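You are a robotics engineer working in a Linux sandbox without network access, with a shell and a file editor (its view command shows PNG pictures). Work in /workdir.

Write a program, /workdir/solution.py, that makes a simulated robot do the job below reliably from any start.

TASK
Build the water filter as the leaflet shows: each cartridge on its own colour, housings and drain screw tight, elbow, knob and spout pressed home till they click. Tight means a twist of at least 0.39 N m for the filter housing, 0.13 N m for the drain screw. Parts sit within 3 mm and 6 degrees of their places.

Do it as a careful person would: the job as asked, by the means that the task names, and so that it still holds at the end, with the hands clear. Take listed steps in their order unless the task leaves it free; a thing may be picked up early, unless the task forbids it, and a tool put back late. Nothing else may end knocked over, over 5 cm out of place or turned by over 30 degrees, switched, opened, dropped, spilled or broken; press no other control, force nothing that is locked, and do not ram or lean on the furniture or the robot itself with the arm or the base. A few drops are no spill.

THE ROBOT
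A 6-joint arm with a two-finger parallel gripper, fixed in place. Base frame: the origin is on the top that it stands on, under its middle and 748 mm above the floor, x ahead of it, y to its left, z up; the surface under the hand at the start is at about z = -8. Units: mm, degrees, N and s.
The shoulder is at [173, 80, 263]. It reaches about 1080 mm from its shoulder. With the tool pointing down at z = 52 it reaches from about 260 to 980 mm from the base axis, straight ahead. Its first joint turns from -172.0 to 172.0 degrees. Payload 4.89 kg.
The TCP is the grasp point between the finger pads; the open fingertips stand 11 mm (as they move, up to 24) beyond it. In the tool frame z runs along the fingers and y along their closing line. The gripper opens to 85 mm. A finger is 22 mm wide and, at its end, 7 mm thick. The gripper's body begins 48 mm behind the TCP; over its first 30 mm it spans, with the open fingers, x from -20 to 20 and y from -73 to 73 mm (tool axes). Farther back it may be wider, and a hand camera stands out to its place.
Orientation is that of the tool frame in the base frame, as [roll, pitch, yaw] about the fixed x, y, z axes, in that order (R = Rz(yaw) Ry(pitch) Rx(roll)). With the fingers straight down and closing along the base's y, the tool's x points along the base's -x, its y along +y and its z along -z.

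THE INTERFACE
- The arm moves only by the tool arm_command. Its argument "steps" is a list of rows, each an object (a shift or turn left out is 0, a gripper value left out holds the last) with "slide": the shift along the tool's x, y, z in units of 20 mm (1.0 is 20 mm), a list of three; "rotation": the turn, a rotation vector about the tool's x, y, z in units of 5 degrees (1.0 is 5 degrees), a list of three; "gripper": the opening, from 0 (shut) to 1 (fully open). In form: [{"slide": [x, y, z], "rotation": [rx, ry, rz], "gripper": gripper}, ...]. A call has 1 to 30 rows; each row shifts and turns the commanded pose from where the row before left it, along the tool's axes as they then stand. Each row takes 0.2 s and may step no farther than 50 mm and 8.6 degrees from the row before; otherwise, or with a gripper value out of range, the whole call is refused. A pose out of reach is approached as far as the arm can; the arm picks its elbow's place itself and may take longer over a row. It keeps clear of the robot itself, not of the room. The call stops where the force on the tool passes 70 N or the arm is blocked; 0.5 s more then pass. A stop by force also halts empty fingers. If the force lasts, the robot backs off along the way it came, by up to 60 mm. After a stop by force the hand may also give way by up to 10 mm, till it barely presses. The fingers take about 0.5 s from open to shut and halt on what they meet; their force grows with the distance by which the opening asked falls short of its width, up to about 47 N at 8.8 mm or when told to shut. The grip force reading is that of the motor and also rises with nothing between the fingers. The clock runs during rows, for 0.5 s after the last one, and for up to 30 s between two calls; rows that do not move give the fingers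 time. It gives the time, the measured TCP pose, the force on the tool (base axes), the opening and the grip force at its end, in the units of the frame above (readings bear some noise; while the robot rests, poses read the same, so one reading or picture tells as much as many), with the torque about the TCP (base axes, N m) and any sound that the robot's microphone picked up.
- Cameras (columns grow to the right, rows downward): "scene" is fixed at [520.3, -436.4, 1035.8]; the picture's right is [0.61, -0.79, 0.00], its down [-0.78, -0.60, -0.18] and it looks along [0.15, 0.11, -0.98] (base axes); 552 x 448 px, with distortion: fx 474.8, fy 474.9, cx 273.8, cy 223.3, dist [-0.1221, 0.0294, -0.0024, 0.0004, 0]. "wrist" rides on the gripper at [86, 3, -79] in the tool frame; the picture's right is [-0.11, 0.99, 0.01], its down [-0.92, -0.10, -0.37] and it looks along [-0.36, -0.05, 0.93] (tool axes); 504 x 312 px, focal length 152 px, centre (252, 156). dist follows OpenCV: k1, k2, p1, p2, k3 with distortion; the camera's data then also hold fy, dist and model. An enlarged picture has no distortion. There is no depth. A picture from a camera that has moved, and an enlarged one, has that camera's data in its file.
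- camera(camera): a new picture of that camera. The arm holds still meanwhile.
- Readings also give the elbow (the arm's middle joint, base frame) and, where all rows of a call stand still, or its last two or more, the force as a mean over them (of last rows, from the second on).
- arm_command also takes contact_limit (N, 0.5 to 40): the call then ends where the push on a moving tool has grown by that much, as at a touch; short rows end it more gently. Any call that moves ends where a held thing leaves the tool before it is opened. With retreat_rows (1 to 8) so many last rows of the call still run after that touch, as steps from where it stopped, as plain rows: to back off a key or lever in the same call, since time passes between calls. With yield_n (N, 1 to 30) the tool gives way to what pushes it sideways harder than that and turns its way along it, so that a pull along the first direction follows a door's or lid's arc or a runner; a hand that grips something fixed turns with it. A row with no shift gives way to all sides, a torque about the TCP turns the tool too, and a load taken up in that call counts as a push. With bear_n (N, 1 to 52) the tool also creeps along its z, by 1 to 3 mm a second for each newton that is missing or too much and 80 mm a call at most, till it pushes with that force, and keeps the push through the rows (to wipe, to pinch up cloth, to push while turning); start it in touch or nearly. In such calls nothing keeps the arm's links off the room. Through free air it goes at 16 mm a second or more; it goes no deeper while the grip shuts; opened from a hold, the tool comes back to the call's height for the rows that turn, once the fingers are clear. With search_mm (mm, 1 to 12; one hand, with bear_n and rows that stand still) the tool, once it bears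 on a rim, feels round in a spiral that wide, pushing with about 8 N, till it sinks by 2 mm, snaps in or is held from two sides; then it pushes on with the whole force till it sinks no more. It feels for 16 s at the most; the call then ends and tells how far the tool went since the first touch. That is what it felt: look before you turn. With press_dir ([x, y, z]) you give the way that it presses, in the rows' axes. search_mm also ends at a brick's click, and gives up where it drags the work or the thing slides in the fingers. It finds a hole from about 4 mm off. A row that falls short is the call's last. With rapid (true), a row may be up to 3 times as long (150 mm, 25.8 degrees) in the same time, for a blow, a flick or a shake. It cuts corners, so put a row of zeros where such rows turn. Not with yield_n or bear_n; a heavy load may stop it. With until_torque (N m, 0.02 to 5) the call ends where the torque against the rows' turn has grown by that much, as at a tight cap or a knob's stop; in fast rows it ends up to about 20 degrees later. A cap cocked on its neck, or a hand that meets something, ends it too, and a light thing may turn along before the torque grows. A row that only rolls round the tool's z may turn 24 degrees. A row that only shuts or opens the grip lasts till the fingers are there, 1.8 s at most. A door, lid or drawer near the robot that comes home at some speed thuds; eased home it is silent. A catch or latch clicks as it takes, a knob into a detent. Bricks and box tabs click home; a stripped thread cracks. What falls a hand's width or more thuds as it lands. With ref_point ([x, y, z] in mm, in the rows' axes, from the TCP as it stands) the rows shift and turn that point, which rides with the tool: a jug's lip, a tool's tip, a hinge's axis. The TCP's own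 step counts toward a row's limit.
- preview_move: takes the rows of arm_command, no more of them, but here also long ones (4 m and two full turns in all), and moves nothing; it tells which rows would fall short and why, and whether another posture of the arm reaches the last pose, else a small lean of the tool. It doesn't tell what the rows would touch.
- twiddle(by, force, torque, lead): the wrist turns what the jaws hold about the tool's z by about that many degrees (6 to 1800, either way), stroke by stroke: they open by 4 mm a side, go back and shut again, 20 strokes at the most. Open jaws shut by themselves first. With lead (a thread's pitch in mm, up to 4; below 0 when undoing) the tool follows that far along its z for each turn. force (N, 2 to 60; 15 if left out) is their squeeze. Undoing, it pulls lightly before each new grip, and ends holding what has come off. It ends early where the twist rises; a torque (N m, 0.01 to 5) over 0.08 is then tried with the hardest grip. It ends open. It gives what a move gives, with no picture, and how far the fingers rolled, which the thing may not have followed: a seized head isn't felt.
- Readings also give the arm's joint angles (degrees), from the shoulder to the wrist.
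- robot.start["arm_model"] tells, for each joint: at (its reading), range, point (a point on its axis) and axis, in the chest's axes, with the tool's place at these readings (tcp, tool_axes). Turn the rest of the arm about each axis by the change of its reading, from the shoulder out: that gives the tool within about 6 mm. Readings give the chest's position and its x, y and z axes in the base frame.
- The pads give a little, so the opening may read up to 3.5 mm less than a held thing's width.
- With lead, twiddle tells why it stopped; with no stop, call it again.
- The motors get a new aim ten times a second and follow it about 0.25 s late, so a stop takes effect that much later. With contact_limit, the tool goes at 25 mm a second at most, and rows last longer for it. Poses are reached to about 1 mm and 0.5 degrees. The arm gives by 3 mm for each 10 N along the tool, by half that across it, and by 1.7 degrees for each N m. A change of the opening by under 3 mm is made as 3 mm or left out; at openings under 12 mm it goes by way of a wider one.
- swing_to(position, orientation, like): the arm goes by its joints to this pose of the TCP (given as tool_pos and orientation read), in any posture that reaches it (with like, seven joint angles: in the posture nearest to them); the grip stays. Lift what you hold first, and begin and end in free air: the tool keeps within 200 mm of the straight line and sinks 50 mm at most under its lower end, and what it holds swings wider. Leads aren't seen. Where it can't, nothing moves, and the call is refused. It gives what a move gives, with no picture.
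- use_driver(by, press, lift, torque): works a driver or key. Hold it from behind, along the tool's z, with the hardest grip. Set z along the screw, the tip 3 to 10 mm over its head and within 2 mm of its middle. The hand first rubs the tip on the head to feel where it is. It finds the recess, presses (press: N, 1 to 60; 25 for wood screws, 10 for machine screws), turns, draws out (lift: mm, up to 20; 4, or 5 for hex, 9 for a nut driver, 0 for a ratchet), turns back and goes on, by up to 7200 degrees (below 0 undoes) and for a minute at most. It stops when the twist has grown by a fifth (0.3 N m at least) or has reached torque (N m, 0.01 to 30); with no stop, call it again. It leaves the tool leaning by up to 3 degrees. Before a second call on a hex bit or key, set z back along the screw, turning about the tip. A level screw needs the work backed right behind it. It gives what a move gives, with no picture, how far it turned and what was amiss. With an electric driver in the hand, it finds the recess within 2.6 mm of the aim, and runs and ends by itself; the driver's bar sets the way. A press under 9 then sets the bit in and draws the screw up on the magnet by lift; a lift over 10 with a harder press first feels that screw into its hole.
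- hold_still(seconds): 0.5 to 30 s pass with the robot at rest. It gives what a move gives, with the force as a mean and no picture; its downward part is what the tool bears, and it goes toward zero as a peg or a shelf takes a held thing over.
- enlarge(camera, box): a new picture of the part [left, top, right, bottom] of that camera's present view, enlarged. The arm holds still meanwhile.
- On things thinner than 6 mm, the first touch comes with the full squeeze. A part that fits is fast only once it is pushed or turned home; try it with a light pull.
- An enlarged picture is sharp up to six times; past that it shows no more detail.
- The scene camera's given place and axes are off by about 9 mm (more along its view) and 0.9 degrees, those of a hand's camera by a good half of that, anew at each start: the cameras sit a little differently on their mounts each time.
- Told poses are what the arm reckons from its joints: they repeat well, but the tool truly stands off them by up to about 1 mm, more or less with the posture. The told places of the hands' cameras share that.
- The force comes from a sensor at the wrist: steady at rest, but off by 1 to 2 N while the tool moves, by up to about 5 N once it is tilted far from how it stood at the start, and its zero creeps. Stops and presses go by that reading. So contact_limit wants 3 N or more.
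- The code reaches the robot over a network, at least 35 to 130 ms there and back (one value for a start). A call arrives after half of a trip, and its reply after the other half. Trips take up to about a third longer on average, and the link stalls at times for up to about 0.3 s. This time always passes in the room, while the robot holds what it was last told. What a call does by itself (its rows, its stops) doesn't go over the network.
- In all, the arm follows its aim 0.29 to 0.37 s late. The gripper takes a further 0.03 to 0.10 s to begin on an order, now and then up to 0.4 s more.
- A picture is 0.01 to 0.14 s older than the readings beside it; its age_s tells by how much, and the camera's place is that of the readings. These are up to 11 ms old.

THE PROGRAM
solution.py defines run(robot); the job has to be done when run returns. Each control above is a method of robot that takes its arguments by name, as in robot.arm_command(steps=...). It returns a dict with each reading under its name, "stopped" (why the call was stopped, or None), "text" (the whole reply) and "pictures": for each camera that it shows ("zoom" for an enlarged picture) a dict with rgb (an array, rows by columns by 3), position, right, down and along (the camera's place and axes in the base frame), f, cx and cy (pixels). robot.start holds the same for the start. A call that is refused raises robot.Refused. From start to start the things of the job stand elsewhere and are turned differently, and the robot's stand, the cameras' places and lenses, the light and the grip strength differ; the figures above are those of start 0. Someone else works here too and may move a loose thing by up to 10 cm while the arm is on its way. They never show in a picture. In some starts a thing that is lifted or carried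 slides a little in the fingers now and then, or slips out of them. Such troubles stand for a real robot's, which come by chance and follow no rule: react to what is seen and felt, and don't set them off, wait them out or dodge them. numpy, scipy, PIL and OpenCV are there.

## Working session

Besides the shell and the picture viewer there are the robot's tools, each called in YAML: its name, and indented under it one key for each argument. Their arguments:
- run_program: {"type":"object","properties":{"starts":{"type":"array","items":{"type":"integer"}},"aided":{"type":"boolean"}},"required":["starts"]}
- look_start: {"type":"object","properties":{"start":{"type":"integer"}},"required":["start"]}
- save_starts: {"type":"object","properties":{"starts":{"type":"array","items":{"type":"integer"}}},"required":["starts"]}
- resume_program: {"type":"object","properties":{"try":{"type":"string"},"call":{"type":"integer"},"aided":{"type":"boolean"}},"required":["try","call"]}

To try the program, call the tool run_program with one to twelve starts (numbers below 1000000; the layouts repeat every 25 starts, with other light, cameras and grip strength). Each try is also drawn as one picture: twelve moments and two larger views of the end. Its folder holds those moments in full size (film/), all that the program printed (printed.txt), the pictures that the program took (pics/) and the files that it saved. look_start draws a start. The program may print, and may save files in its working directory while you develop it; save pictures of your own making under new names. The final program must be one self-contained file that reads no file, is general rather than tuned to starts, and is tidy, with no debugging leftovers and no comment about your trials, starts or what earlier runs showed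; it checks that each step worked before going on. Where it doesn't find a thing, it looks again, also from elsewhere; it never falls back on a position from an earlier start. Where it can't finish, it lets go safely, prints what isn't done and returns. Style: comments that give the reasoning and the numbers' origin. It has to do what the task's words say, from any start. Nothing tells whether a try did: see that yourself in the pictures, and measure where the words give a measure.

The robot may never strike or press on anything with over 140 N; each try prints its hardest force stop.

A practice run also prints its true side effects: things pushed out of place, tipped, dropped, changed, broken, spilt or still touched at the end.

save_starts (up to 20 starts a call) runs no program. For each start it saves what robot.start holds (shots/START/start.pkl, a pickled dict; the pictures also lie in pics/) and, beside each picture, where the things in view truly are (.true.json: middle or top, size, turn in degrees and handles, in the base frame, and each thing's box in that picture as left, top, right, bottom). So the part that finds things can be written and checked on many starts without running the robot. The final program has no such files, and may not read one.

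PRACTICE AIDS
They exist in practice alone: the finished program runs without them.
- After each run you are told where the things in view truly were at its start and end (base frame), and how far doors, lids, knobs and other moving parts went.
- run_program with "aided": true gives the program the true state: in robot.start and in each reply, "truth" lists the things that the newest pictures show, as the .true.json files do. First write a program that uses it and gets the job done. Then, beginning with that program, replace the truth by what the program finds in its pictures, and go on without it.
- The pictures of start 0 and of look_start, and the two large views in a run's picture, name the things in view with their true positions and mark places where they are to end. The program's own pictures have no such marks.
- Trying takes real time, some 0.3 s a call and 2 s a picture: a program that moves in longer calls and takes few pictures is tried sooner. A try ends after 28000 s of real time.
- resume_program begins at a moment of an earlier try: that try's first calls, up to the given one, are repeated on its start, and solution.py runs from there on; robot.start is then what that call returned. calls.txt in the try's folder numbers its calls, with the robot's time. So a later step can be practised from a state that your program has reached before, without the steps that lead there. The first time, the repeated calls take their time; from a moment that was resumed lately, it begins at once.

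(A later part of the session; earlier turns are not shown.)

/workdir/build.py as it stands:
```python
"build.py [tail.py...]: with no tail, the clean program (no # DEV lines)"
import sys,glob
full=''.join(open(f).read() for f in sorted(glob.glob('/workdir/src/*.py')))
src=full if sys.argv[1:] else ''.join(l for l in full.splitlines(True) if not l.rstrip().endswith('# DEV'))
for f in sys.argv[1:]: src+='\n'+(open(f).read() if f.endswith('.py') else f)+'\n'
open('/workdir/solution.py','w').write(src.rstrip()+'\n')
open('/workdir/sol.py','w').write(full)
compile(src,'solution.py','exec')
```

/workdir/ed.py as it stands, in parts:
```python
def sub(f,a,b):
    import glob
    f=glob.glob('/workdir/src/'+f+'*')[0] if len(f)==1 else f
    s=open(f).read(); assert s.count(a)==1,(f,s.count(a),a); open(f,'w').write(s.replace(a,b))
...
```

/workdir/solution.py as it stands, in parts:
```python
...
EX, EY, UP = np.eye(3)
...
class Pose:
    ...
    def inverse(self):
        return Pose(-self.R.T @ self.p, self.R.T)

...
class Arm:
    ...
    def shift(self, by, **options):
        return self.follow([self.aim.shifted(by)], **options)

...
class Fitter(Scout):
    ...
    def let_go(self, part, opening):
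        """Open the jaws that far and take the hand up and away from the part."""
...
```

```bash
cd /workdir && for r in runs/058*; do echo $r; grep "gripped\|RESULT\|PRINT\|tamped\|match seal ring 2\|force on" $r/notes.txt | sed 's/  */ /g; s/match seal ring 2/m2/' | cut -c1-100; done
```

```text
runs/058_start223
84 #82 gripped 5.9 6.1 [-0.9 -1.2 0.7] 61.9
92 #87 PRINT seal ring: it has slipped out of the jaws
102 #96 m2 0.15 [ -7.3 -10.6 21.9] 42.6 TRUE[ -94.4 -26.8 -152.2] tilt 0
118 #113 m2 0.96 [0.1 0.3 0.4] 0.1 TRUE[ 0.1 -0.4 -0.1] tilt 0
135 #120 gripped 5.9 6.1 [-0.4 -0.7 0.4] 62.0
136 #122 PRINT seal ring: it has slipped out of the jaws
146 #131 m2 0.97 [ -0.5 -2.6 -20.5] 23.5 TRUE[-0.8 -0.2 -0.4] tilt 24
175 #138 gripped 6.7 6.1 [-1.1 -0.5 -0.7] 62.4
185 #149 down [ 0.1 -0.2 -1.4] [-0.2 0.1 1.1] stopped in row 3: the force on the tool 
189 #152 RESULT seal ring dropped OK 150s TRUE[-0.4 -0.3 -0.3] tilt 0
206 #159 gripped 5.9 6.1 [-0.8 -0.7 0.8] 62.2
213 #164 PRINT seal ring: it has slipped out of the jaws
222 #175 m2 0.90 [-2.2 -0.3 11.7] 22.4 TRUE[-0.6 -0. -0.5] tilt 23
242 #182 gripped 5.9 6.1 [2.6 3.1 0.7] 62.0
252 #194 down [ 0.7 0.7 -1.7] [1.2 1.5 2. ] stopped in row 3: the force on the tool 
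256 #197 RESULT seal ring dropped OK 67s TRUE[ 0. -0.8 -0.7] tilt 0
272 #204 gripped 5.9 6.1 [-0.9 -0.5 0. ] 62.2
278 #209 PRINT seal ring: it has slipped out of the jaws
288 #218 m2 0.14 [ 1.8 2.7 -6.3] 3.8 TRUE[ -67.7 -76.4 -122.2] tilt 0
305 #235 m2 0.92 [-0. 0.1 -0.4] 0.6 TRUE[-0.3 -0.1 0.6] tilt 0
323 #250 gripped 5.6 6.1 [-1.4 -0.5 0.7] 61.9
334 #261 down [ 0.2 -0.4 -1.9] [-0.8 -0.6 0.4] stopped in row 3: the force on the tool 
337 #264 RESULT seal ring dropped OK 81s TRUE[-0.5 -0.8 -0.4] tilt 0
341 #266 PRINT Not fitted: core tube, core tube, core tube, spout, orange cartridge, black cartridge
runs/058_start255
80 #82 STOP stopped in row 1: the force on the tool passed its limit at 70 N (the readings are from 
80 #82 gripped 0.0 5.7 [ 0.1 -0.3 0.7] 40.4
81 #83 PRINT seal ring: the jaws missed it
91 #92 m2 0.96 [-0.8 -1.3 0.1] 0.2 TRUE[-0.8 0.3 -0.2] tilt 0
111 #100 gripped 5.5 5.7 [-0.1 0. 1.5] 49.5
116 #105 PRINT seal ring: it has slipped out of the jaws
126 #114 m2 0.17 [ -4.5 -11.3 -7.8] 34.5 TRUE[ -38.4 -14.3 -121.3] tilt 0
141 #131 m2 0.97 [0. 0.1 1. ] 0.2 TRUE[-0.1 -0.2 -0.2] tilt 0
160 #139 gripped 5.5 5.7 [0.1 0. 0.7] 49.4
170 #150 down [ 0.1 -1. -0.2] [0.5 0.2 1.2] stopped in row 3: the force on the tool 
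174 #153 RESULT seal ring dropped OK 136s TRUE[-0.2 -0.3 0. ] tilt 0
191 #160 gripped 5.9 5.7 [-0.2 -0.7 2.1] 50.2
197 #165 PRINT seal ring: it has slipped out of the jaws
205 #177 m2 0.35 [-0. -0.2 0.4] 2.1 TRUE[ 64.5 -50.6 -0.5] tilt 0
220 #193 m2 0.95 [0.1 0.6 1.7] 4.3 TRUE[-0.4 0.2 -0. ] tilt 175
238 #200 gripped 5.9 5.7 [0.3 0. 0.1] 50.2
250 #211 down [ 0.2 -0.4 -0.5] [0.6 0.3 1. ] stopped in row 4: the force on the tool 
253 #214 RESULT seal ring dropped OK 80s TRUE[ 0.1 -0.7 -0.4] tilt 180
268 #221 gripped 5.9 5.7 [ 0.6 -0.2 0.2] 50.0
275 #226 PRINT seal ring: it has slipped out of the jaws
284 #237 m2 0.93 [ -5.7 -11.1 12.5] 26.4 TRUE[-0.1 -0.2 -0.7] tilt 27
300 #250 gripped 4.4 5.7 [ 2.6 -0.9 2.3] 47.7
311 #262 down [ 0.1 -0.4 -0.9] [ 0.8 -0.8 0.2] stopped in row 4: the force on the tool 
315 #265 RESULT seal ring dropped OK 62s TRUE[ 0.1 -0.2 -0.6] tilt 0
319 #267 PRINT Not fitted: core tube, core tube, core tube, spout, orange cartridge, black cartridge
runs/058_start267
77 #79 gripped 6.0 5.4 [-0.5 -0.3 0.1] 58.0
83 #84 PRINT seal ring: it has slipped out of the jaws
92 #95 m2 0.94 [-7.3 -5.8 12.1] 27.0 TRUE[-1.1 0.2 -0.1] tilt 27
106 #102 gripped 4.8 5.4 [-0.4 0.3 2.1] 57.3
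123 #124 m2 0.89 [ 0.8 1.2 10.1] 19.2 TRUE[-1.2 0.2 -0.1] tilt 20
137 #131 gripped 6.0 5.4 [-2. -3.1 0.3] 58.7
138 #133 lift [0.3 0. 0.4] [-0.8 -1.8 0.8] stopped in row 1: the force on the tool changed by as muc
140 #134 PRINT seal ring: it doesn't come up
148 #145 m2 0.85 [ 0.7 1.1 10.3] 18.0 TRUE[-0.8 -0.2 -0.3] tilt 21
159 #152 tamped [-0.1 -0. 0.3] [-2.1 1.3 5. ]
167 #163 m2 0.83 [ 0.7 0.9 10.2] 17.7 TRUE[-0.7 -0. -0.3] tilt 21
178 #170 tamped [ 0.2 -0.1 0.3] [-1.5 0.8 4.5]
188 #181 m2 0.86 [ 1. 1. 10.2] 17.7 TRUE[-0.8 -0.2 -0.3] tilt 21
199 #188 tamped [ 0.5 -0.5 0.2] [-1.8 1. 4.5]
207 #199 m2 0.85 [ 1.2 0.9 10.2] 17.8 TRUE[-0.8 -0. -0.3] tilt 21
218 #206 tamped [ 0.5 -0.1 0.1] [-1.4 0.8 4.3]
226 #217 m2 0.82 [ 0.8 0.9 10.1] 18.2 TRUE[-0.7 -0.1 -0.2] tilt 21
240 #225 gripped 6.5 5.4 [-2.8 -0.2 0.6] 58.1
250 #237 down [0.2 0. 0.6] [-1. -0.1 -0.1] stopped in row 4: the force on the tool 
264 #247 tamped [ 1.1 0.3 -1.3] [-0.4 1. 3.1]
270 #251 RESULT seal ring dropped OK 237s TRUE[-0.3 0. -0.1] tilt 0
287 #258 gripped 6.0 5.4 [0.3 0.2 0.6] 58.2
291 #263 PRINT seal ring: it has slipped out of the jaws
301 #272 m2 0.24 [-1. 0.4 -4.5] 3.4 TRUE[ -0.4 0. -96.3] tilt 0
316 #289 m2 0.97 [ 0.2 -0.3 0.9] 0.5 TRUE[-1. 0.9 0.4] tilt 0
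331 #296 gripped 5.5 5.4 [0. 0.1 0.2] 58.0
342 #307 down [ 0.7 -0.1 -1.6] [-0.2 -0.1 0. ] stopped in row 4: the force on the tool 
345 #310 RESULT seal ring dropped OK 76s TRUE[ 0.1 -0. -0.1] tilt 0
360 #317 gripped 5.5 5.4 [ 0.1 -0.3 0.8] 57.9
364 #322 PRINT seal ring: it has slipped out of the jaws
374 #331 m2 0.23 [ -6.5 7.8 -18.4] 40.9 TRUE[ 9.7 -7. -110.1] tilt 0
388 #349 m2 0.97 [-0.1 -0.6 1.5] 0.7 TRUE[-0.1 1. -0.3] tilt 0
407 #356 gripped 5.5 5.4 [-0.2 0.2 0.2] 57.6
418 #367 down [-0.6 0.5 -1.2] [0.1 0. 0.4] stopped in row 3: the force on the tool 
421 #370 RESULT seal ring dropped OK 76s TRUE[-0.7 -0.1 -0.6] tilt 0
424 #372 PRINT Not fitted: core tube, core tube, core tube, spout, orange cartridge, black cartridge
runs/058_start275
104 #90 gripped 6.1 6.1 [ 0.3 -0.4 0.6] 87.3
109 #95 PRINT seal ring: it has slipped out of the jaws
118 #104 m2 0.37 [ -3.8 1.9 -16.9] 41.0 TRUE[ 0.9 -4.8 -111.6] tilt 0
133 #122 m2 0.96 [0.1 0.1 0.2] 0.4 TRUE[-0.2 -0.1 -0.1] tilt 0
149 #129 gripped 6.1 6.1 [ 0. -0.1 0.9] 87.5
159 #140 down [-0.7 0.4 -1.6] [0.1 0. 1.4] stopped in row 3: the force on the tool 
162 #143 RESULT seal ring dropped OK 76s TRUE[ 0.2 -0.5 -0.8] tilt 0
178 #150 gripped 5.7 6.1 [0.2 0. 1.5] 86.7
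184 #155 PRINT seal ring: it has slipped out of the jaws
194 #164 m2 0.22 [-7.2 10.7 1.5] 10.8 TRUE[ -62.4 0.9 -132.3] tilt 0
210 #183 m2 0.95 [ 0. -0.2 -0.1] 0.6 TRUE[-0.1 -0.1 -0.1] tilt 0
226 #190 gripped 6.1 6.1 [0.7 0.1 1.6] 87.0
236 #201 down [ 0. -0. -1.4] [0.6 0.1 1.9] stopped in row 3: the force on the tool 
239 #204 RESULT seal ring dropped OK 77s TRUE[ 0.3 -0.1 -0.4] tilt 0
253 #211 gripped 6.1 6.1 [ 0.2 -0.8 1.4] 86.9
260 #216 PRINT seal ring: it has slipped out of the jaws
268 #227 m2 0.35 [ 0.4 -0.6 -1.1] 4.5 TRUE[ 0.8 -64.8 8.1] tilt 14
284 #245 m2 0.93 [0.4 0.6 7. ] 13.9 TRUE[ 0.4 0.5 -0.1] tilt 14
311 #252 gripped 6.1 6.1 [ 0.7 -0.5 1.2] 86.7
322 #264 down [-0.1 -0.1 -1. ] [ 0.8 -0.2 1. ] stopped in row 3: the force on the tool 
326 #267 RESULT seal ring dropped OK 87s TRUE[ 0.6 0.4 -0.3] tilt 0
329 #269 PRINT Not fitted: core tube, core tube, core tube, spout, orange cartridge, black cartridge
```

```bash
cd /workdir && grep -n "def sits" -A60 src/i_job.py | head -150; grep -n "def work_on" -A70 src/i_job.py
```

```text
270:    def sits(self, part):
271-        kind, seat = part.kind, self.bench.seat(part, part.kind.home if part.fast else part.kind.rest)
272-        off = seat.local(part.middle) - part.shape.middle
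273-        lean = angle_between(part.pose.z * np.sign(part.pose.z[2]) if kind.two_ended else part.pose.z, UP)
274-        yaw = wrap(heading(seat.R.T @ part.pose.x), kind.period) if kind.period else 0
275-        note('  sits', off, 'lean %.1f yaw %.1f' % (lean, yaw))  # DEV
276-        if kind is RING:
277-            # Round its boss a ring can't lean by over 17 degrees; if it does, one side is hooked inside the rim.
278-            return np.hypot(*off[:2]) < 5 and lean < 18
279-        foot = off if kind.two_ended else seat.local(part.pose.p)
280-        # The spout is set upright and turned true when it is pressed home.
281-        true = lean < 10 and abs(yaw) < 20 if kind is SPOUT else lean < 6 and abs(yaw) < 3.5
282-        return np.hypot(*foot[:2]) < 3 and off[2] < kind.slack and true
283-
284-    def tamp(self, part):
285-        """Push a ring that hangs on its boss down, with a fingertip on either side of the boss."""
286-        arm, bench = self.arm, self.bench
287-        opening = 2 * BOSS_RADIUS * bench.scale + 2.5
288-        tips = bench.on_base(part.at, PLATE_TOP + 5)
289-        poses = self.planner.rolls(tips + tip_length(opening) * UP, opening, Obstacles(bench.obstacles(part)))
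290-        # The jaws close along the ring's slope, so that one finger meets its highest point.
291-        tool = max(poses, key=lambda pose: abs(pose.y @ unit(part.pose.z * (1, 1, 0))) - pose.angle_to(arm.pose) / 900)
292-        self.reach_for(part, tool.shifted(28 * UP), opening)
293-        arm.shift(-30 * UP, step=3, contact_limit=13)
294-        note('  tamped', arm.pose.p - tool.p, arm.force)  # DEV
295-        arm.shift(3 * UP)
296-        self.let_go(part, opening + 3)
297-
298-    def screw_down(self, part):
299-        """Turn the part down its thread stroke by stroke, and tighten it."""
300-        arm, bench, kind = self.arm, self.bench, part.kind
301-        pitch, twist = THREADS[kind]
302-        _, height, width, _ = kind.grips[0]
303-        width, opening = width * part.scale, width * part.scale + 8
304-        lowest = bench.on_base(part.at, kind.home + height - GRIP_DEPTH) + tip_length(width) * UP
305-        poses = self.planner.rolls(lowest, opening, Obstacles(bench.obstacles(part)))
306-        stroke = 5 * (len(poses) - 1)
307-        note('  stroke', stroke)  # DEV
308-        if stroke < 15:
309-            raise Trouble('no room to turn it')
310-        self.reach_for(part, poses[0].shifted(part.scale * (kind.rest - kind.home) * UP), opening)
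311-        first, idle = arm.q[5], arm.torque[2]
312-
313-        def regrip(closed):
314-            arm.unloaded()
315-            back = arm.screwing(first - arm.q[5])[:-1] + [Pose(arm.pose.p, poses[0].R)] * 2
316-            arm.follow([opening] + back + [closed], swing=22)
317-
318-        # A light grip slips at the thread's end, before the base turns or the thread strips.
319-        light, needed, turned = width - 1.8, 360 * part.scale * (kind.rest - kind.home) / pitch, 0.0
320-        arm.grip(light)
321-        for _ in range(int(2 * needed / stroke) + 3):
322-            advance = min(pitch * stroke / 360, arm.pose.p[2] - lowest[2])
323-            if kind is HOUSING and turned + stroke > 0.7 * needed:
324-                # Near the end the hand goes slowly, and leans with 5 N so that the base doesn't turn along.
325-                arm.shift(-(advance + 1.5) * UP)
326-                arm.follow(arm.screwing(stroke) + [arm.screwing(stroke, -1.5)[-1]], swing=5, until_torque=twist / 3)
327-            else:
328-                arm.follow(arm.screwing(stroke, advance), swing=15, until_torque=twist / 3)
329-            turned += arm.q[5] - first
330-            note('  turned %.0f' % turned, arm.pose.p - lowest, arm.force, arm.torque[2], arm.opening, arm.squeeze, arm.stopped and arm.stopped[:40]) if kind is HOUSING or arm.stopped or turned % 360 < stroke else 0  # DEV
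404:    def work_on(self, part, step):
405-        """Repeat the step, which tells when there is no more to do, and get over any trouble. False if it fails."""
406-        trouble, troubles = None, []
407-        for _ in range(14):
408-            try:
409-                if trouble or not part.pose:
410-                    self.recover(part, trouble)
411-                    trouble = None
412-                if step(part):
413-                    return True
414-                self.locate(part)
415-            except Trouble as new:
416-                print(f'{part.kind.name}: {new}')
417-                trouble = new
418-                troubles.append(str(new))
419-                if troubles.count(str(new)) == 5:
420-                    break
421-        return False
422-
423-    def install(self, part):
424-        """Do the next thing that the part needs. True if it is home and needs nothing more."""
425-        kind = part.kind
426-        if part.under and not part.under.seated:
427-            if not self.work_on(part.under, self.install):
428-                raise Trouble('the part under it is missing')
429-        elif not part.seated:
430-            self.arm.heard = ''
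431-            move = self.planner.next_move(part)
432-            if move:
433-                self.transfer(part, move)
434-            else:
435-                self.make_room(part)
436-        elif kind in THREADS and not part.fast:
437-            self.screw_down(part)
438-        elif kind in PUSH_FITS and not part.fast:
439-            self.press_home(part)
440-        elif kind is RING and part.proud > 1.5:
441-            self.tamp(part)
442-        else:
443-            return part.proud < min(kind.slack, 5)
444-        return False
445-
446-    def confirm(self, part):
447-        """Look again at a part that is about to be covered, and put it right if need be."""
448-        self.locate(part)
449-        return self.install(part)
450-
451-    def move_aside(self, part, needed):
452-        """Bring the part to a roomy spot, if that is needed and can be done."""
453-        def step(_):
454-            moves = self.planner.moves_aside(part) if needed(part) else []
455-            if moves:
456-                self.transfer(part, moves[0])
457-            return not moves
458-
459-        self.work_on(part, step)
460-
461-    def make_room(self, part):
462-        """Free a part that the jaws can't get at: move its neighbour aside, or else push it out."""
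463-        blocks = functools.partial(self.planner.blocks, part=part)
464-        for other in filter(blocks, self.bench.parts):
465-            self.move_aside(other, blocks)
466-            if not blocks(other):
467-                return
468-        self.nudge(part)
469-
470-    def steps(self):
471-        """The leaflet's steps: each kind of part, its place on the base and its heading there."""
472-        bench = self.bench
473-        # The hand mostly comes from the robot's side, so the farthest boss is served first.
474-        order = np.argsort([-np.linalg.norm(bench.on_base(at, 0)) for at in BOSSES])
```

```bash
cd /workdir && sed -n 1,269p src/i_job.py
```

```text
# --------------------------------------------------------------------------------------------------
# The job.
# --------------------------------------------------------------------------------------------------

# The leaflet's steps 6 to 8: each fitting, its port, and its heading on the base.
FITTINGS = [(SCREW, PORTS[1], 0), (ELBOW, PORTS[0], 180), (KNOB, PORTS[2], 0), (SPOUT, PORTS[3], -90)]
# For each thread its pitch, and the twist to leave it at: well over the 0.39 and 0.13 N m asked.
THREADS = {HOUSING: (3.0, 0.5), SCREW: (1.75, 0.26)}
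PUSH_FITS = (ELBOW, KNOB, SPOUT)


@contextlib.contextmanager
def blaming(part, tool):
    """If the hand gets blocked meanwhile, the part is next gripped another way than at that pose of the tool."""
    try:
        yield
    except Blocked:
        part.failed_grasps.append(tool)
        raise


class Fitter(Scout):
    """Takes the parts to the base one by one and makes them fast."""

    def come_down(self, way):
        """Follow the way to its last pose, slowly enough to stop at a touch."""
        arm, goal = self.arm, way[-1]
        arm.unloaded()
        if arm.follow(way[:-1] + [goal.shifted(8 * unit(way[-2].p - goal.p))], contact_limit=8):
            arm.trim()
            arm.follow([goal], step=3, contact_limit=6)
        if arm.stopped and dist(arm.pose.p, goal.p) > 3:
            raise Blocked('something is in the way')

    def reach_for(self, part, tool, opening):
        """Bring the hand to a pose at the part, following the part if it is a little off."""
        planner, planned = self.planner, part.pose
        way = planner.way_out(tool, opening, Obstacles(self.bench.obstacles()), planner.hover(part, planned))[1]
        with blaming(part, tool):
            self.travel(way[-1])
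        # Where it lies, the spout mirrors the table and hardly shows.
        least = FAINT if part.kind is SPOUT and planned.z[2] < 0.9 else LIKELY
        if (self.sight_base() if part.seated else self.glance(part, least=least)) is False:
            raise Trouble('it is not where it was')
        if part.seated and part.kind in (SCREW, ELBOW, KNOB):
            self.glance(part, (1, 1, 0.3, 0.1, 0.1, 3))
        motion = part.pose @ planned.inverse()
        if abs(planned.z[2]) > 0.9 and part.kind.period < 360:
            motion = Pose(part.middle - planned @ part.shape.middle)
        if dist(motion @ tool.p, tool.p) > 6:
            raise Trouble('it has shifted')
        self.arm.grip(opening)
        with blaming(part, tool):
            self.come_down([motion @ pose for pose in way[::-1]])

    def take_hold(self, part, grasp):
        """Grip the part, and see how it sits in the jaws."""
        arm, bench, kind = self.arm, self.bench, part.kind
        flip = part.pose.inverse() @ grasp.tool @ grasp.hold
        self.reach_for(part, grasp.tool, grasp.opening)
        if kind is RING:
            # The tips have to come within 2 mm of its underside, about as closely as their height is known.
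            # So they go deeper after a miss, and on a flat top, where a miss would jam them, till they touch.
            deeper = 5 if part.middle[2] < bench.floor_at(part.middle) + 4 else 1.2 * len(part.failed_grasps)
            if deeper:
                arm.shift(-deeper * UP, step=1, contact_limit=3)
        arm.grip(0)
        note('  gripped', arm.opening, '%.1f' % grasp.width, arm.force, arm.squeeze)  # DEV
        part.pose = part.pose @ flip
        # Level jaws don't tilt what stands straight, nor a round part that lies flat.
        steep = abs(part.pose.z[2])
        lean = 0.7 if steep > 0.999 and kind is not SPOUT or steep < 0.04 and kind.period < 360 else 3
        slide = 0.8 if part.seated else 3
        # The pads give by up to 3.5 mm. While the part still rests on something its height is
        # known, so one view places it.
        if arm.stopped or abs(arm.opening - grasp.width) > 3.5 or (
                self.glance(part, (slide, slide, 0.4, lean, lean, 8), FAINT) is False and not part.seated):
            part.failed_grasps.append(grasp.tool)
            arm.grip(grasp.width + 6)
            raise Trouble('the jaws missed it')
        bench.held, bench.hold = part, arm.pose.inverse() @ part.pose

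    def lift(self, by):
        """Lift the held part free. No part weighs over 2 N, so a harder pull means that it is caught."""
        arm, part, start = self.arm, self.bench.held, self.arm.pose
        arm.shift(by * UP, contact_limit=6 if self.has_entered(part) else 12)
        self.keep_track()
        # The rack is loose and weighs only 4 N, but it hangs far to one side.
        laden = (part.kind in (TUBE, SPOUT) and arm.force[2] < arm.zero - 2.2
                 and dist(arm.torque, arm.zero_torque) > 0.14)
        note('  weight %.1f %.2f' % (arm.zero - arm.force[2], dist(arm.torque, arm.zero_torque)))  # DEV
        if laden:
            arm.follow([start], step=3, contact_limit=12)
        if laden or arm.stopped and dist(arm.pose.p, start.p) < by - LIFT / 2:
            note('  lift', arm.pose.p - start.p, arm.force, arm.stopped)  # DEV
            part.stuck = part.kind in THREADS and self.has_entered(part)
            part.failed_grasps.append(start)
            arm.bear(1)
            self.keep_track()
            self.bench.held = None
            raise Trouble("it doesn't come up")

    def carry(self, *poses, **options):
        """Move the held part straight through the poses. False if that was stopped."""
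        done = self.arm.follow([pose @ self.bench.hold.inverse() for pose in poses], **options)
        self.keep_track()
        return done

    def insert(self, part, goal):
        """Carry the held part over its seat and lower it into it, to the goal pose."""
        arm, bench, planner = self.arm, self.bench, self.planner
        on_base, depth = bench.base.inverse() @ goal, part.scale * (part.kind.entry - part.kind.rest)
        for _ in range(4):
            above = (bench.base @ on_base).shifted((depth + LIFT) * UP) @ bench.hold.inverse()
            self.travel(above)
            self.sight_hold()
            if not self.sight_seat(part):
                continue
            goal = bench.base @ on_base
            tool = goal @ bench.hold.inverse()
            if planner.least_gap(tool, planner.body(arm.opening + RELEASE), Obstacles(bench.obstacles(part))) < -2.5:
                raise Trouble('held like this, it leaves the hand no room')
            if dist(tool.p[:2], above.p[:2]) < 10 and tool.angle_to(above) < 5:
                if self.lower(part, goal, depth):
                    return
                # Where it has jammed on the part under it, that may have come up with it.
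                if part.under and not self.locate(part.under):
                    raise Trouble('the part under it has come out')
        raise Trouble("it won't go into its seat")

    def lower(self, part, goal, depth):
        """Lower the held part to the goal, feeling for the way where it catches. False if it stays caught."""
        arm, kind = self.arm, part.kind
        # A push fit stops short: at a knock it would click home, whichever way it faces.
        end = 1 if kind in PUSH_FITS else -kind.slack - 1
        # A housing that rests on the rim of its boss sinks when it is let go, or when it is turned.
        near_enough = kind.slack * (2 if kind is HOUSING else 1)

        def left():
            self.keep_track()
            return part.pose.p[2] - goal.p[2]

        for height in (12, 7, 3):
            arm.trim()
            if not self.carry(goal.shifted((depth + height) * UP), contact_limit=6):
                break
        note('  over', part.pose.p - goal.p, arm.zero)  # DEV
        for _ in range(3):
            # At 10 mm/s the arm's lag adds only some 10 N to a touch; down a tube it may go faster.
            for height, step in [(depth - 5, 2), (12, 5)] * int(depth > 20) + [(end, 2)]:
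                if height < left() and not arm.shift((height - left()) * UP, step=step, contact_limit=4):
                    break
            caught = left()
            note('  down', part.pose.p - goal.p, arm.force, arm.stopped and arm.stopped[:40])  # DEV
            if caught < 2.5 or kind is RING:
                break
            if kind not in PUSH_FITS:
                arm.bear(7)
                arm.bear(1)
                note('  searched', part.pose.p - goal.p, arm.force)  # DEV
            if left() < near_enough or left() > caught - 2 and not self.feel_round():
                break
        if left() < near_enough:
            return True
        self.lift(depth + LIFT - left())
        return False

    def feel_round(self):
        """Slide the held part in widening circles over the edge that it has caught on. True if it sinks."""
        arm, caught = self.arm, self.arm.pose.p[2]
        # Only the arm's spring pushes, with 13 N, so the part can't shoot home when it slips in.
        low = arm.aim.shifted((caught - arm.aim.p[2] - 4) * UP)
        for offset in np.concatenate([1.5 * ring * spokes(4 * ring + 1) for ring in range(5)]):
            arm.follow([low.shifted(offset)], step=2)
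            if arm.pose.p[2] < caught - 2:
                break
        note('    wriggled', offset, arm.pose.p - low.p, arm.force)  # DEV
        arm.shift((arm.pose.p - arm.aim.p) * UP)
        return arm.pose.p[2] < caught - 1.5

    def set_down(self, goal):
        """Carry the held part to a pose on the table and lower it till it touches."""
        part = self.bench.held
        self.travel(goal.shifted(LIFT * UP) @ self.bench.hold.inverse())
        self.sight_hold()
        self.arm.trim()
        self.carry(goal.shifted(10 * UP), goal.shifted(-8 * UP), step=2, contact_limit=4)
        part.pose = part.pose.shifted((goal.p - part.pose.p) * UP)

    def let_go(self, part, opening):
        """Open the jaws that far and take the hand up and away from the part."""
        arm, planner = self.arm, self.planner
        opening = min(opening, FULL_OPENING)
        arm.grip(opening)
        arm.unloaded()
        self.bench.held = None
        height = planner.hover(part, part.pose) if part.pose else CLUTTER
        cost, way = planner.way_out(arm.pose, opening, Obstacles(self.bench.obstacles()), height)
        note('  slow way out') if cost == np.inf else 0  # DEV
        arm.follow(way[1:] + [FULL_OPENING], **({'contact_limit': 12} if cost == np.inf else {}))

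    def transfer(self, part, move):
        """Make one move with the part, into its seat or aside."""
        note('  plan az %.0f tilt %.0f -> az %.0f tilt %.0f cost %.0f %.0f' % (heading(move.grasp.tool.y) + 90, np.degrees(np.arcsin(move.grasp.tool.x[2])), heading((move.goal @ move.grasp.hold.inverse()).y) + 90, np.degrees(np.arcsin((move.goal @ move.grasp.hold.inverse()).x[2])), move.grasp.cost, move.cost), move.goal.p)  # DEV
        self.take_hold(part, move.grasp)
        if part.kind is SPOUT and part.pose.z[2] > 0.98:
            # It leans in its hole; drawn out askew, it would wedge there and take the rack along.
            self.arm.unloaded()
            self.carry(part.pose.turned(swing_onto(part.pose.z, UP)))
        self.lift(LIFT)
        with blaming(part, move.grasp.tool):
            if self.over_seat(part, move.goal):
                self.insert(part, move.goal)
            else:
                self.set_down(move.goal)
        self.let_go(part, self.arm.opening + RELEASE)

    def nudge(self, part):
        """Push a part out of a spot where the jaws can't get round it."""
        arm = self.arm
        tool, push = self.planner.nudge(part)
        self.reach_for(part, tool, 0)
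        start = arm.pose
        arm.shift(push, contact_limit=5)
        # The tips come down some 7 mm short of it.
        part.pose = part.pose.shifted(max(dist(arm.pose.p, start.p) - 7, 0) * unit(push))
        arm.shift(-5 * unit(push))
        self.let_go(part, 0)

    def over_seat(self, part, pose, within=10):
        return part.at is not None and pose is not None and dist(pose.p[:2], self.bench.seat(part, 0).p[:2]) < within

    def has_entered(self, part):
        return self.over_seat(part, part.pose, 30) and part.pose.p[2] < self.bench.seat(part, part.kind.entry).p[2] + 5

    def locate(self, part):
        """See where the part is, and whether that is in its seat and the right way round."""
        bench, kind = self.bench, part.kind

        def settle():
            height = kind.home if part.fast or kind is RING else kind.rest
            # Till it has clicked, the weight of its hook makes the spout lean as far as its port allows.
            lean = 2.7 * (kind is SPOUT and not part.fast)
            part.pose = Pose(bench.on_base(part.at, height), turn(UP * heading(part.pose.x))) @ tipped(0, lean)

        expected = self.over_seat(part, part.pose, 30) and abs(part.pose.z[2]) > 0.8
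        if expected:
            settle()
        # From one side, a ring that hangs askew differs little from one that lies flat and shows all its outline.
        if not (expected and self.glance(part, SEATED, 0.85 if kind is RING else LIKELY) and self.sits(part)):
            if expected:
                # Work on the part may have dragged the base.
                self.sight_base()
                settle()
            if part.fast or part.stuck:
                part.pose = max((part.pose, LIKELY), self.inspect(part), key=share_of)[0]
            else:
                part.seated = False
                if not self.find(part):
                    raise Trouble('it is nowhere to be seen')
                bench.push_walls_back()
        part.seated = part.fast or part.stuck or part.at is not None and self.sits(part)
        if part.seated:
            part.proud = part.middle[2] - (bench.seat(part, kind.home) @ part.shape.middle)[2]
            note('  proud %.1f' % part.proud)  # DEV
            if kind is not RING:
                settle()
        return part.seated
```

```bash
cd /workdir && sed -n 330,560p src/i_job.py
```

```text
            note('  turned %.0f' % turned, arm.pose.p - lowest, arm.force, arm.torque[2], arm.opening, arm.squeeze, arm.stopped and arm.stopped[:40]) if kind is HOUSING or arm.stopped or turned % 360 < stroke else 0  # DEV
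            if arm.stopped or arm.torque[2] > idle + twist / 3:
                regrip(0)
                part.fast = self.tighten(twist, idle, min(0.7 * stroke, 30))
                if part.fast:
                    break
            regrip(light)
        self.let_go(part, opening)

    def tighten(self, twist, idle, room):
        """Turn on in small steps, by room at most, till the twist that is read between them is that far over idle."""
        arm = self.arm
        # The base is loose. Leaning on the part with 70 N for each N m holds it; the arm gives 3 mm for 10 N.
        lean = 0.3 * 70 * twist * UP
        # The arm also gives 1.7 degrees for each N m, so at a hard stop a step adds 2.4 times the twist at most.
        step = 4 * twist
        arm.shift(-lean, step=4)
        for _ in range(int(room / step)):
            arm.follow(arm.screwing(step))
            note('    twist', arm.q[5], arm.torque[2], arm.force, arm.pose.p)  # DEV
            if arm.torque[2] > idle + twist:
                break
        tight = arm.torque[2] > idle + twist
        arm.shift((arm.pose.p - arm.aim.p) * UP)
        return tight

    def press_home(self, part):
        """Press the part down till it clicks: the spout by its pipe, the others with the shut fingertips."""
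        arm, planner, others = self.arm, self.planner, self.bench.obstacles(part)
        if part.kind is SPOUT:
            grasp = next(planner.picks(part, part.pose, planner.grasps(part, part.pose, SPOUT.grips[:1]), others), None)
            if grasp is None:
                raise Trouble('no way to grip it')
            self.take_hold(part, grasp)
            # It is set upright and turned true first.
            arm.unloaded()
            self.carry(self.bench.seat(part, SPOUT.rest))
        else:
            poses = planner.rolls(part.pose @ ((2 * part.shape.middle[2] + tip_length(0)) * UP), 0, Obstacles(others))
            self.reach_for(part, poses[len(poses) // 2].shifted(5 * UP), 0)
            arm.shift(-10 * UP, step=2, contact_limit=4)
        # A push fit takes up to 49 N; the last pushes add to the 52 N that bearing gives at most.
        start = arm.pose
        for force in (10, 25, 40, 52, 52, None, None, None):
            if force:
                arm.bear(force)
            else:
                arm.shift(-1.5 * UP)
            note('  press', force, arm.pose.p, arm.force, arm.heard)  # DEV
            part.fast = 'snap' in arm.heard or 'click' in arm.heard
            if part.fast or dist(arm.pose.p, start.p) > 10:
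                break
        arm.bear(1)
        self.let_go(part, arm.opening + STRADDLE * (part.kind is SPOUT))

    def recover(self, part, trouble):
        """Free the hand, and see how things stand now."""
        arm, bench = self.arm, self.bench
        arm.rest()
        if bench.held and arm.opening > 2 and not self.has_entered(part):
            try:
                self.set_down(self.planner.way_to_unload(part, Grasp(arm.pose, arm.pose @ bench.hold, arm.opening)))
            except Blocked:
                self.carry(part.pose.shifted(-400 * UP), contact_limit=4)
        if arm.opening < FULL_OPENING - 3 or isinstance(trouble, Blocked):
            self.let_go(part, arm.opening + RELEASE)
        if isinstance(trouble, Blocked):
            near = [other for other in bench.parts if other is not part and other.pose and not other.seated
                    and dist(other.middle[:2], arm.pose.p[:2]) < 200]
            self.sight_base()
            for other in near:
                self.find(other)
        self.locate(part)

    def work_on(self, part, step):
        """Repeat the step, which tells when there is no more to do, and get over any trouble. False if it fails."""
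        trouble, troubles = None, []
        for _ in range(14):
            try:
                if trouble or not part.pose:
                    self.recover(part, trouble)
                    trouble = None
                if step(part):
                    return True
                self.locate(part)
            except Trouble as new:
                print(f'{part.kind.name}: {new}')
                trouble = new
                troubles.append(str(new))
                if troubles.count(str(new)) == 5:
                    break
        return False

    def install(self, part):
        """Do the next thing that the part needs. True if it is home and needs nothing more."""
        kind = part.kind
        if part.under and not part.under.seated:
            if not self.work_on(part.under, self.install):
                raise Trouble('the part under it is missing')
        elif not part.seated:
            self.arm.heard = ''
            move = self.planner.next_move(part)
            if move:
                self.transfer(part, move)
            else:
                self.make_room(part)
        elif kind in THREADS and not part.fast:
            self.screw_down(part)
        elif kind in PUSH_FITS and not part.fast:
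            self.press_home(part)
        elif kind is RING and part.proud > 1.5:
            self.tamp(part)
        else:
            return part.proud < min(kind.slack, 5)
        return False

    def confirm(self, part):
        """Look again at a part that is about to be covered, and put it right if need be."""
        self.locate(part)
        return self.install(part)

    def move_aside(self, part, needed):
        """Bring the part to a roomy spot, if that is needed and can be done."""
        def step(_):
            moves = self.planner.moves_aside(part) if needed(part) else []
            if moves:
                self.transfer(part, moves[0])
            return not moves

        self.work_on(part, step)

    def make_room(self, part):
        """Free a part that the jaws can't get at: move its neighbour aside, or else push it out."""
        blocks = functools.partial(self.planner.blocks, part=part)
        for other in filter(blocks, self.bench.parts):
            self.move_aside(other, blocks)
            if not blocks(other):
                return
        self.nudge(part)

    def steps(self):
        """The leaflet's steps: each kind of part, its place on the base and its heading there."""
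        bench = self.bench
        # The hand mostly comes from the robot's side, so the farthest boss is served first.
        order = np.argsort([-np.linalg.norm(bench.on_base(at, 0)) for at in BOSSES])
        return [(row[boss], BOSSES[boss], 0) for row in ([RING] * 3, [TUBE] * 3, bench.discs, [HOUSING] * 3)
                for boss in order] + FITTINGS

    def build(self):
        """Take the steps in their order, giving the kind of each part when it is home."""
        bench, steps, topmost = self.bench, self.steps(), {}
        for number, (kind, at, facing) in enumerate(steps):
            loose = [part for part in bench.parts if part.at is None]
            # While only the rings are on, the hand still gets at what lies close by the base.
            for part in loose if number == 3 else ():
                if part.kind not in (TUBE, SPOUT):
                    self.move_aside(part, self.planner.hemmed_in)
            part = min((part for part in loose if part.kind is kind), key=self.planner.pick_cost)
            part.at, part.facing, part.under = at, facing, topmost.get(tuple(at))
            topmost[tuple(at)] = part
            note('PART', number, part.kind.name, part.at[0])  # DEV
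            ready = part.under is None or self.work_on(part.under, self.confirm)
            if not (ready and self.work_on(part, self.install)):
                raise Trouble(f"the {kind.name} can't be fitted")
            yield kind

    def stand_back(self):
        """Set down what may still be held, and take the open hand well clear."""
        arm, part = self.arm, self.bench.held
        arm.unloaded()
        try:
            if part:
                arm.shift(-400 * UP, contact_limit=4)
                part.pose = arm.pose @ self.bench.hold
                self.let_go(part, arm.opening + RELEASE)
            bearing = heading(arm.pose.p)
            self.travel(Pose(520 * level(bearing) + OVERVIEW_HEIGHT * UP, tool_axes(bearing + 180)))
        except Trouble as trouble:
            print(f'The hand stays where it is: {trouble}')


def run(robot):
    fitter = Fitter(robot)
    left = [kind for kind, count in KIT for _ in range(count)]
    try:
        fitter.survey()
        for kind in fitter.build():
            left.remove(kind)
    except Exception as error:
        # Whatever has ended the work, the hand still has to let go and clear out.
        print(f'The work ends here: {error!r}')
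    fitter.stand_back()
    print('Not fitted: ' + ', '.join(kind.name for kind in left) if left else 'The water filter is built.')
```

```bash
cd /workdir && grep -n "class Part" -A32 src/*.py | head -60; cat ed.py
```

```text
src/e_search.py:25:class Part:
src/e_search.py-26-    """One part of the kit, and where it was last seen."""
src/e_search.py-27-
src/e_search.py-28-    def __init__(self, kind, scale, pose=None):
src/e_search.py-29-        self.kind, self.scale, self.pose = kind, scale, pose
src/e_search.py-30-        self.shape = Shape(kind.rods, scale)
src/e_search.py-31-        self.jutting = self.shape.skin[(self.shape.skin[:, 0] > 12 * scale) & (kind.period == 360)]
src/e_search.py-32-        self.failed_grasps = []
src/e_search.py-33-        self.cramped = None  # a pose of it in which no plain grasp will do
src/e_search.py-34-        self.at, self.facing = None, 0.0  # its place on the base, and its heading there
src/e_search.py-35-        self.under = None  # the part that goes into that place before it
src/e_search.py-36-        # Whether it is in that place, won't lift out of it, and has clicked or is tight.
src/e_search.py-37-        self.seated = self.stuck = self.fast = False
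src/e_search.py-38-        self.proud = np.inf  # how far it stands above where it is when home
src/e_search.py-39-
src/e_search.py-40-    @property
src/e_search.py-41-    def middle(self):
src/e_search.py-42-        return self.pose @ self.shape.middle
src/e_search.py-43-
src/e_search.py-44-    def solids(self, pose=None):
src/e_search.py-45-        return [rod.placed(pose or self.pose) for rod in self.shape.rods]
src/e_search.py-46-
src/e_search.py-47-    def twins(self, pose):
src/e_search.py-48-        """The poses in which it looks as in this one, as far as they matter to where it is gripped."""
src/e_search.py-49-        if self.kind in (RING, KNOB):
src/e_search.py-50-            return [pose @ Pose(R=turn(UP * spin)) for spin in range(0, 360, self.kind.period or 15)]
src/e_search.py-51-        return [pose] + [pose @ tipped(2 * self.shape.middle[2], 180)] * self.kind.two_ended
src/e_search.py-52-
src/e_search.py-53-    def rests(self):
src/e_search.py-54-        return [Pose(rest.p * self.scale, rest.R) for rest in self.kind.rests]
src/e_search.py-55-
src/e_search.py-56-    def variants(self, leaning):
src/e_search.py-57-        """Its pose, and those that it may have swung round into or, if so allowed, leant over into."""
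def sub(f,a,b):
    import glob
    f=glob.glob('/workdir/src/'+f+'*')[0] if len(f)==1 else f
    s=open(f).read(); assert s.count(a)==1,(f,s.count(a),a); open(f,'w').write(s.replace(a,b))
def cut(f,a,b,new):
    "replace from the start of a up to (not including) b"
    import glob
    f=glob.glob('/workdir/src/'+f+'*')[0] if len(f)==1 else f
    s=open(f).read(); assert s.count(a)==1,(f,s.count(a),a); i=s.index(a); j=s.index(b,i+1) if b else len(s); open(f,'w').write(s[:i]+new+s[j:])
```

```bash
cd /workdir && python3 - <<'E'
from ed import *
sub('e',"""        self.proud = np.inf  # how far it stands above where it is when home
""","""        self.proud = np.inf  # how far it stands above where it is when home
        self.tamps = 0  # how often it has been pushed down since it was last gripped
""")
sub('i',"""            # Round its boss a ring can't lean by over 17 degrees; if it does, one side is hooked inside the rim.
            return np.hypot(*off[:2]) < 5 and lean < 18
""","""            # Round its boss a ring can't lean by over 17 degrees. If it does, or if tamping doesn't lay it
            # flat, one side is hooked inside the rim.
            return np.hypot(*off[:2]) < 5 and lean < max(18 - 3 * part.tamps, 10)
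""")
sub('i',"""        arm.shift(3 * UP)
        self.let_go(part, opening + 3)
""","""        part.tamps += 1
        arm.shift(3 * UP)
        self.let_go(part, opening + 3)
""")
sub('i',"""        bench.held, bench.hold = part, arm.pose.inverse() @ part.pose

    def lift""","""        bench.held, bench.hold, part.tamps = part, arm.pose.inverse() @ part.pose, 0

    def lift""")
sub('i',"for _ in range(14):","for _ in range(20):")
E
python3 build.py && python3 exp/lint.py; wc -l solution.py; grep -c DEV solution.py; grep -n "note(" solution.py | head
```

```text
unused in red_scores {'_solids'}
unused def run
never read {'_'} undefined set()
attrs never read set()
long [] trailing [] 2520
2519 solution.py
0
```

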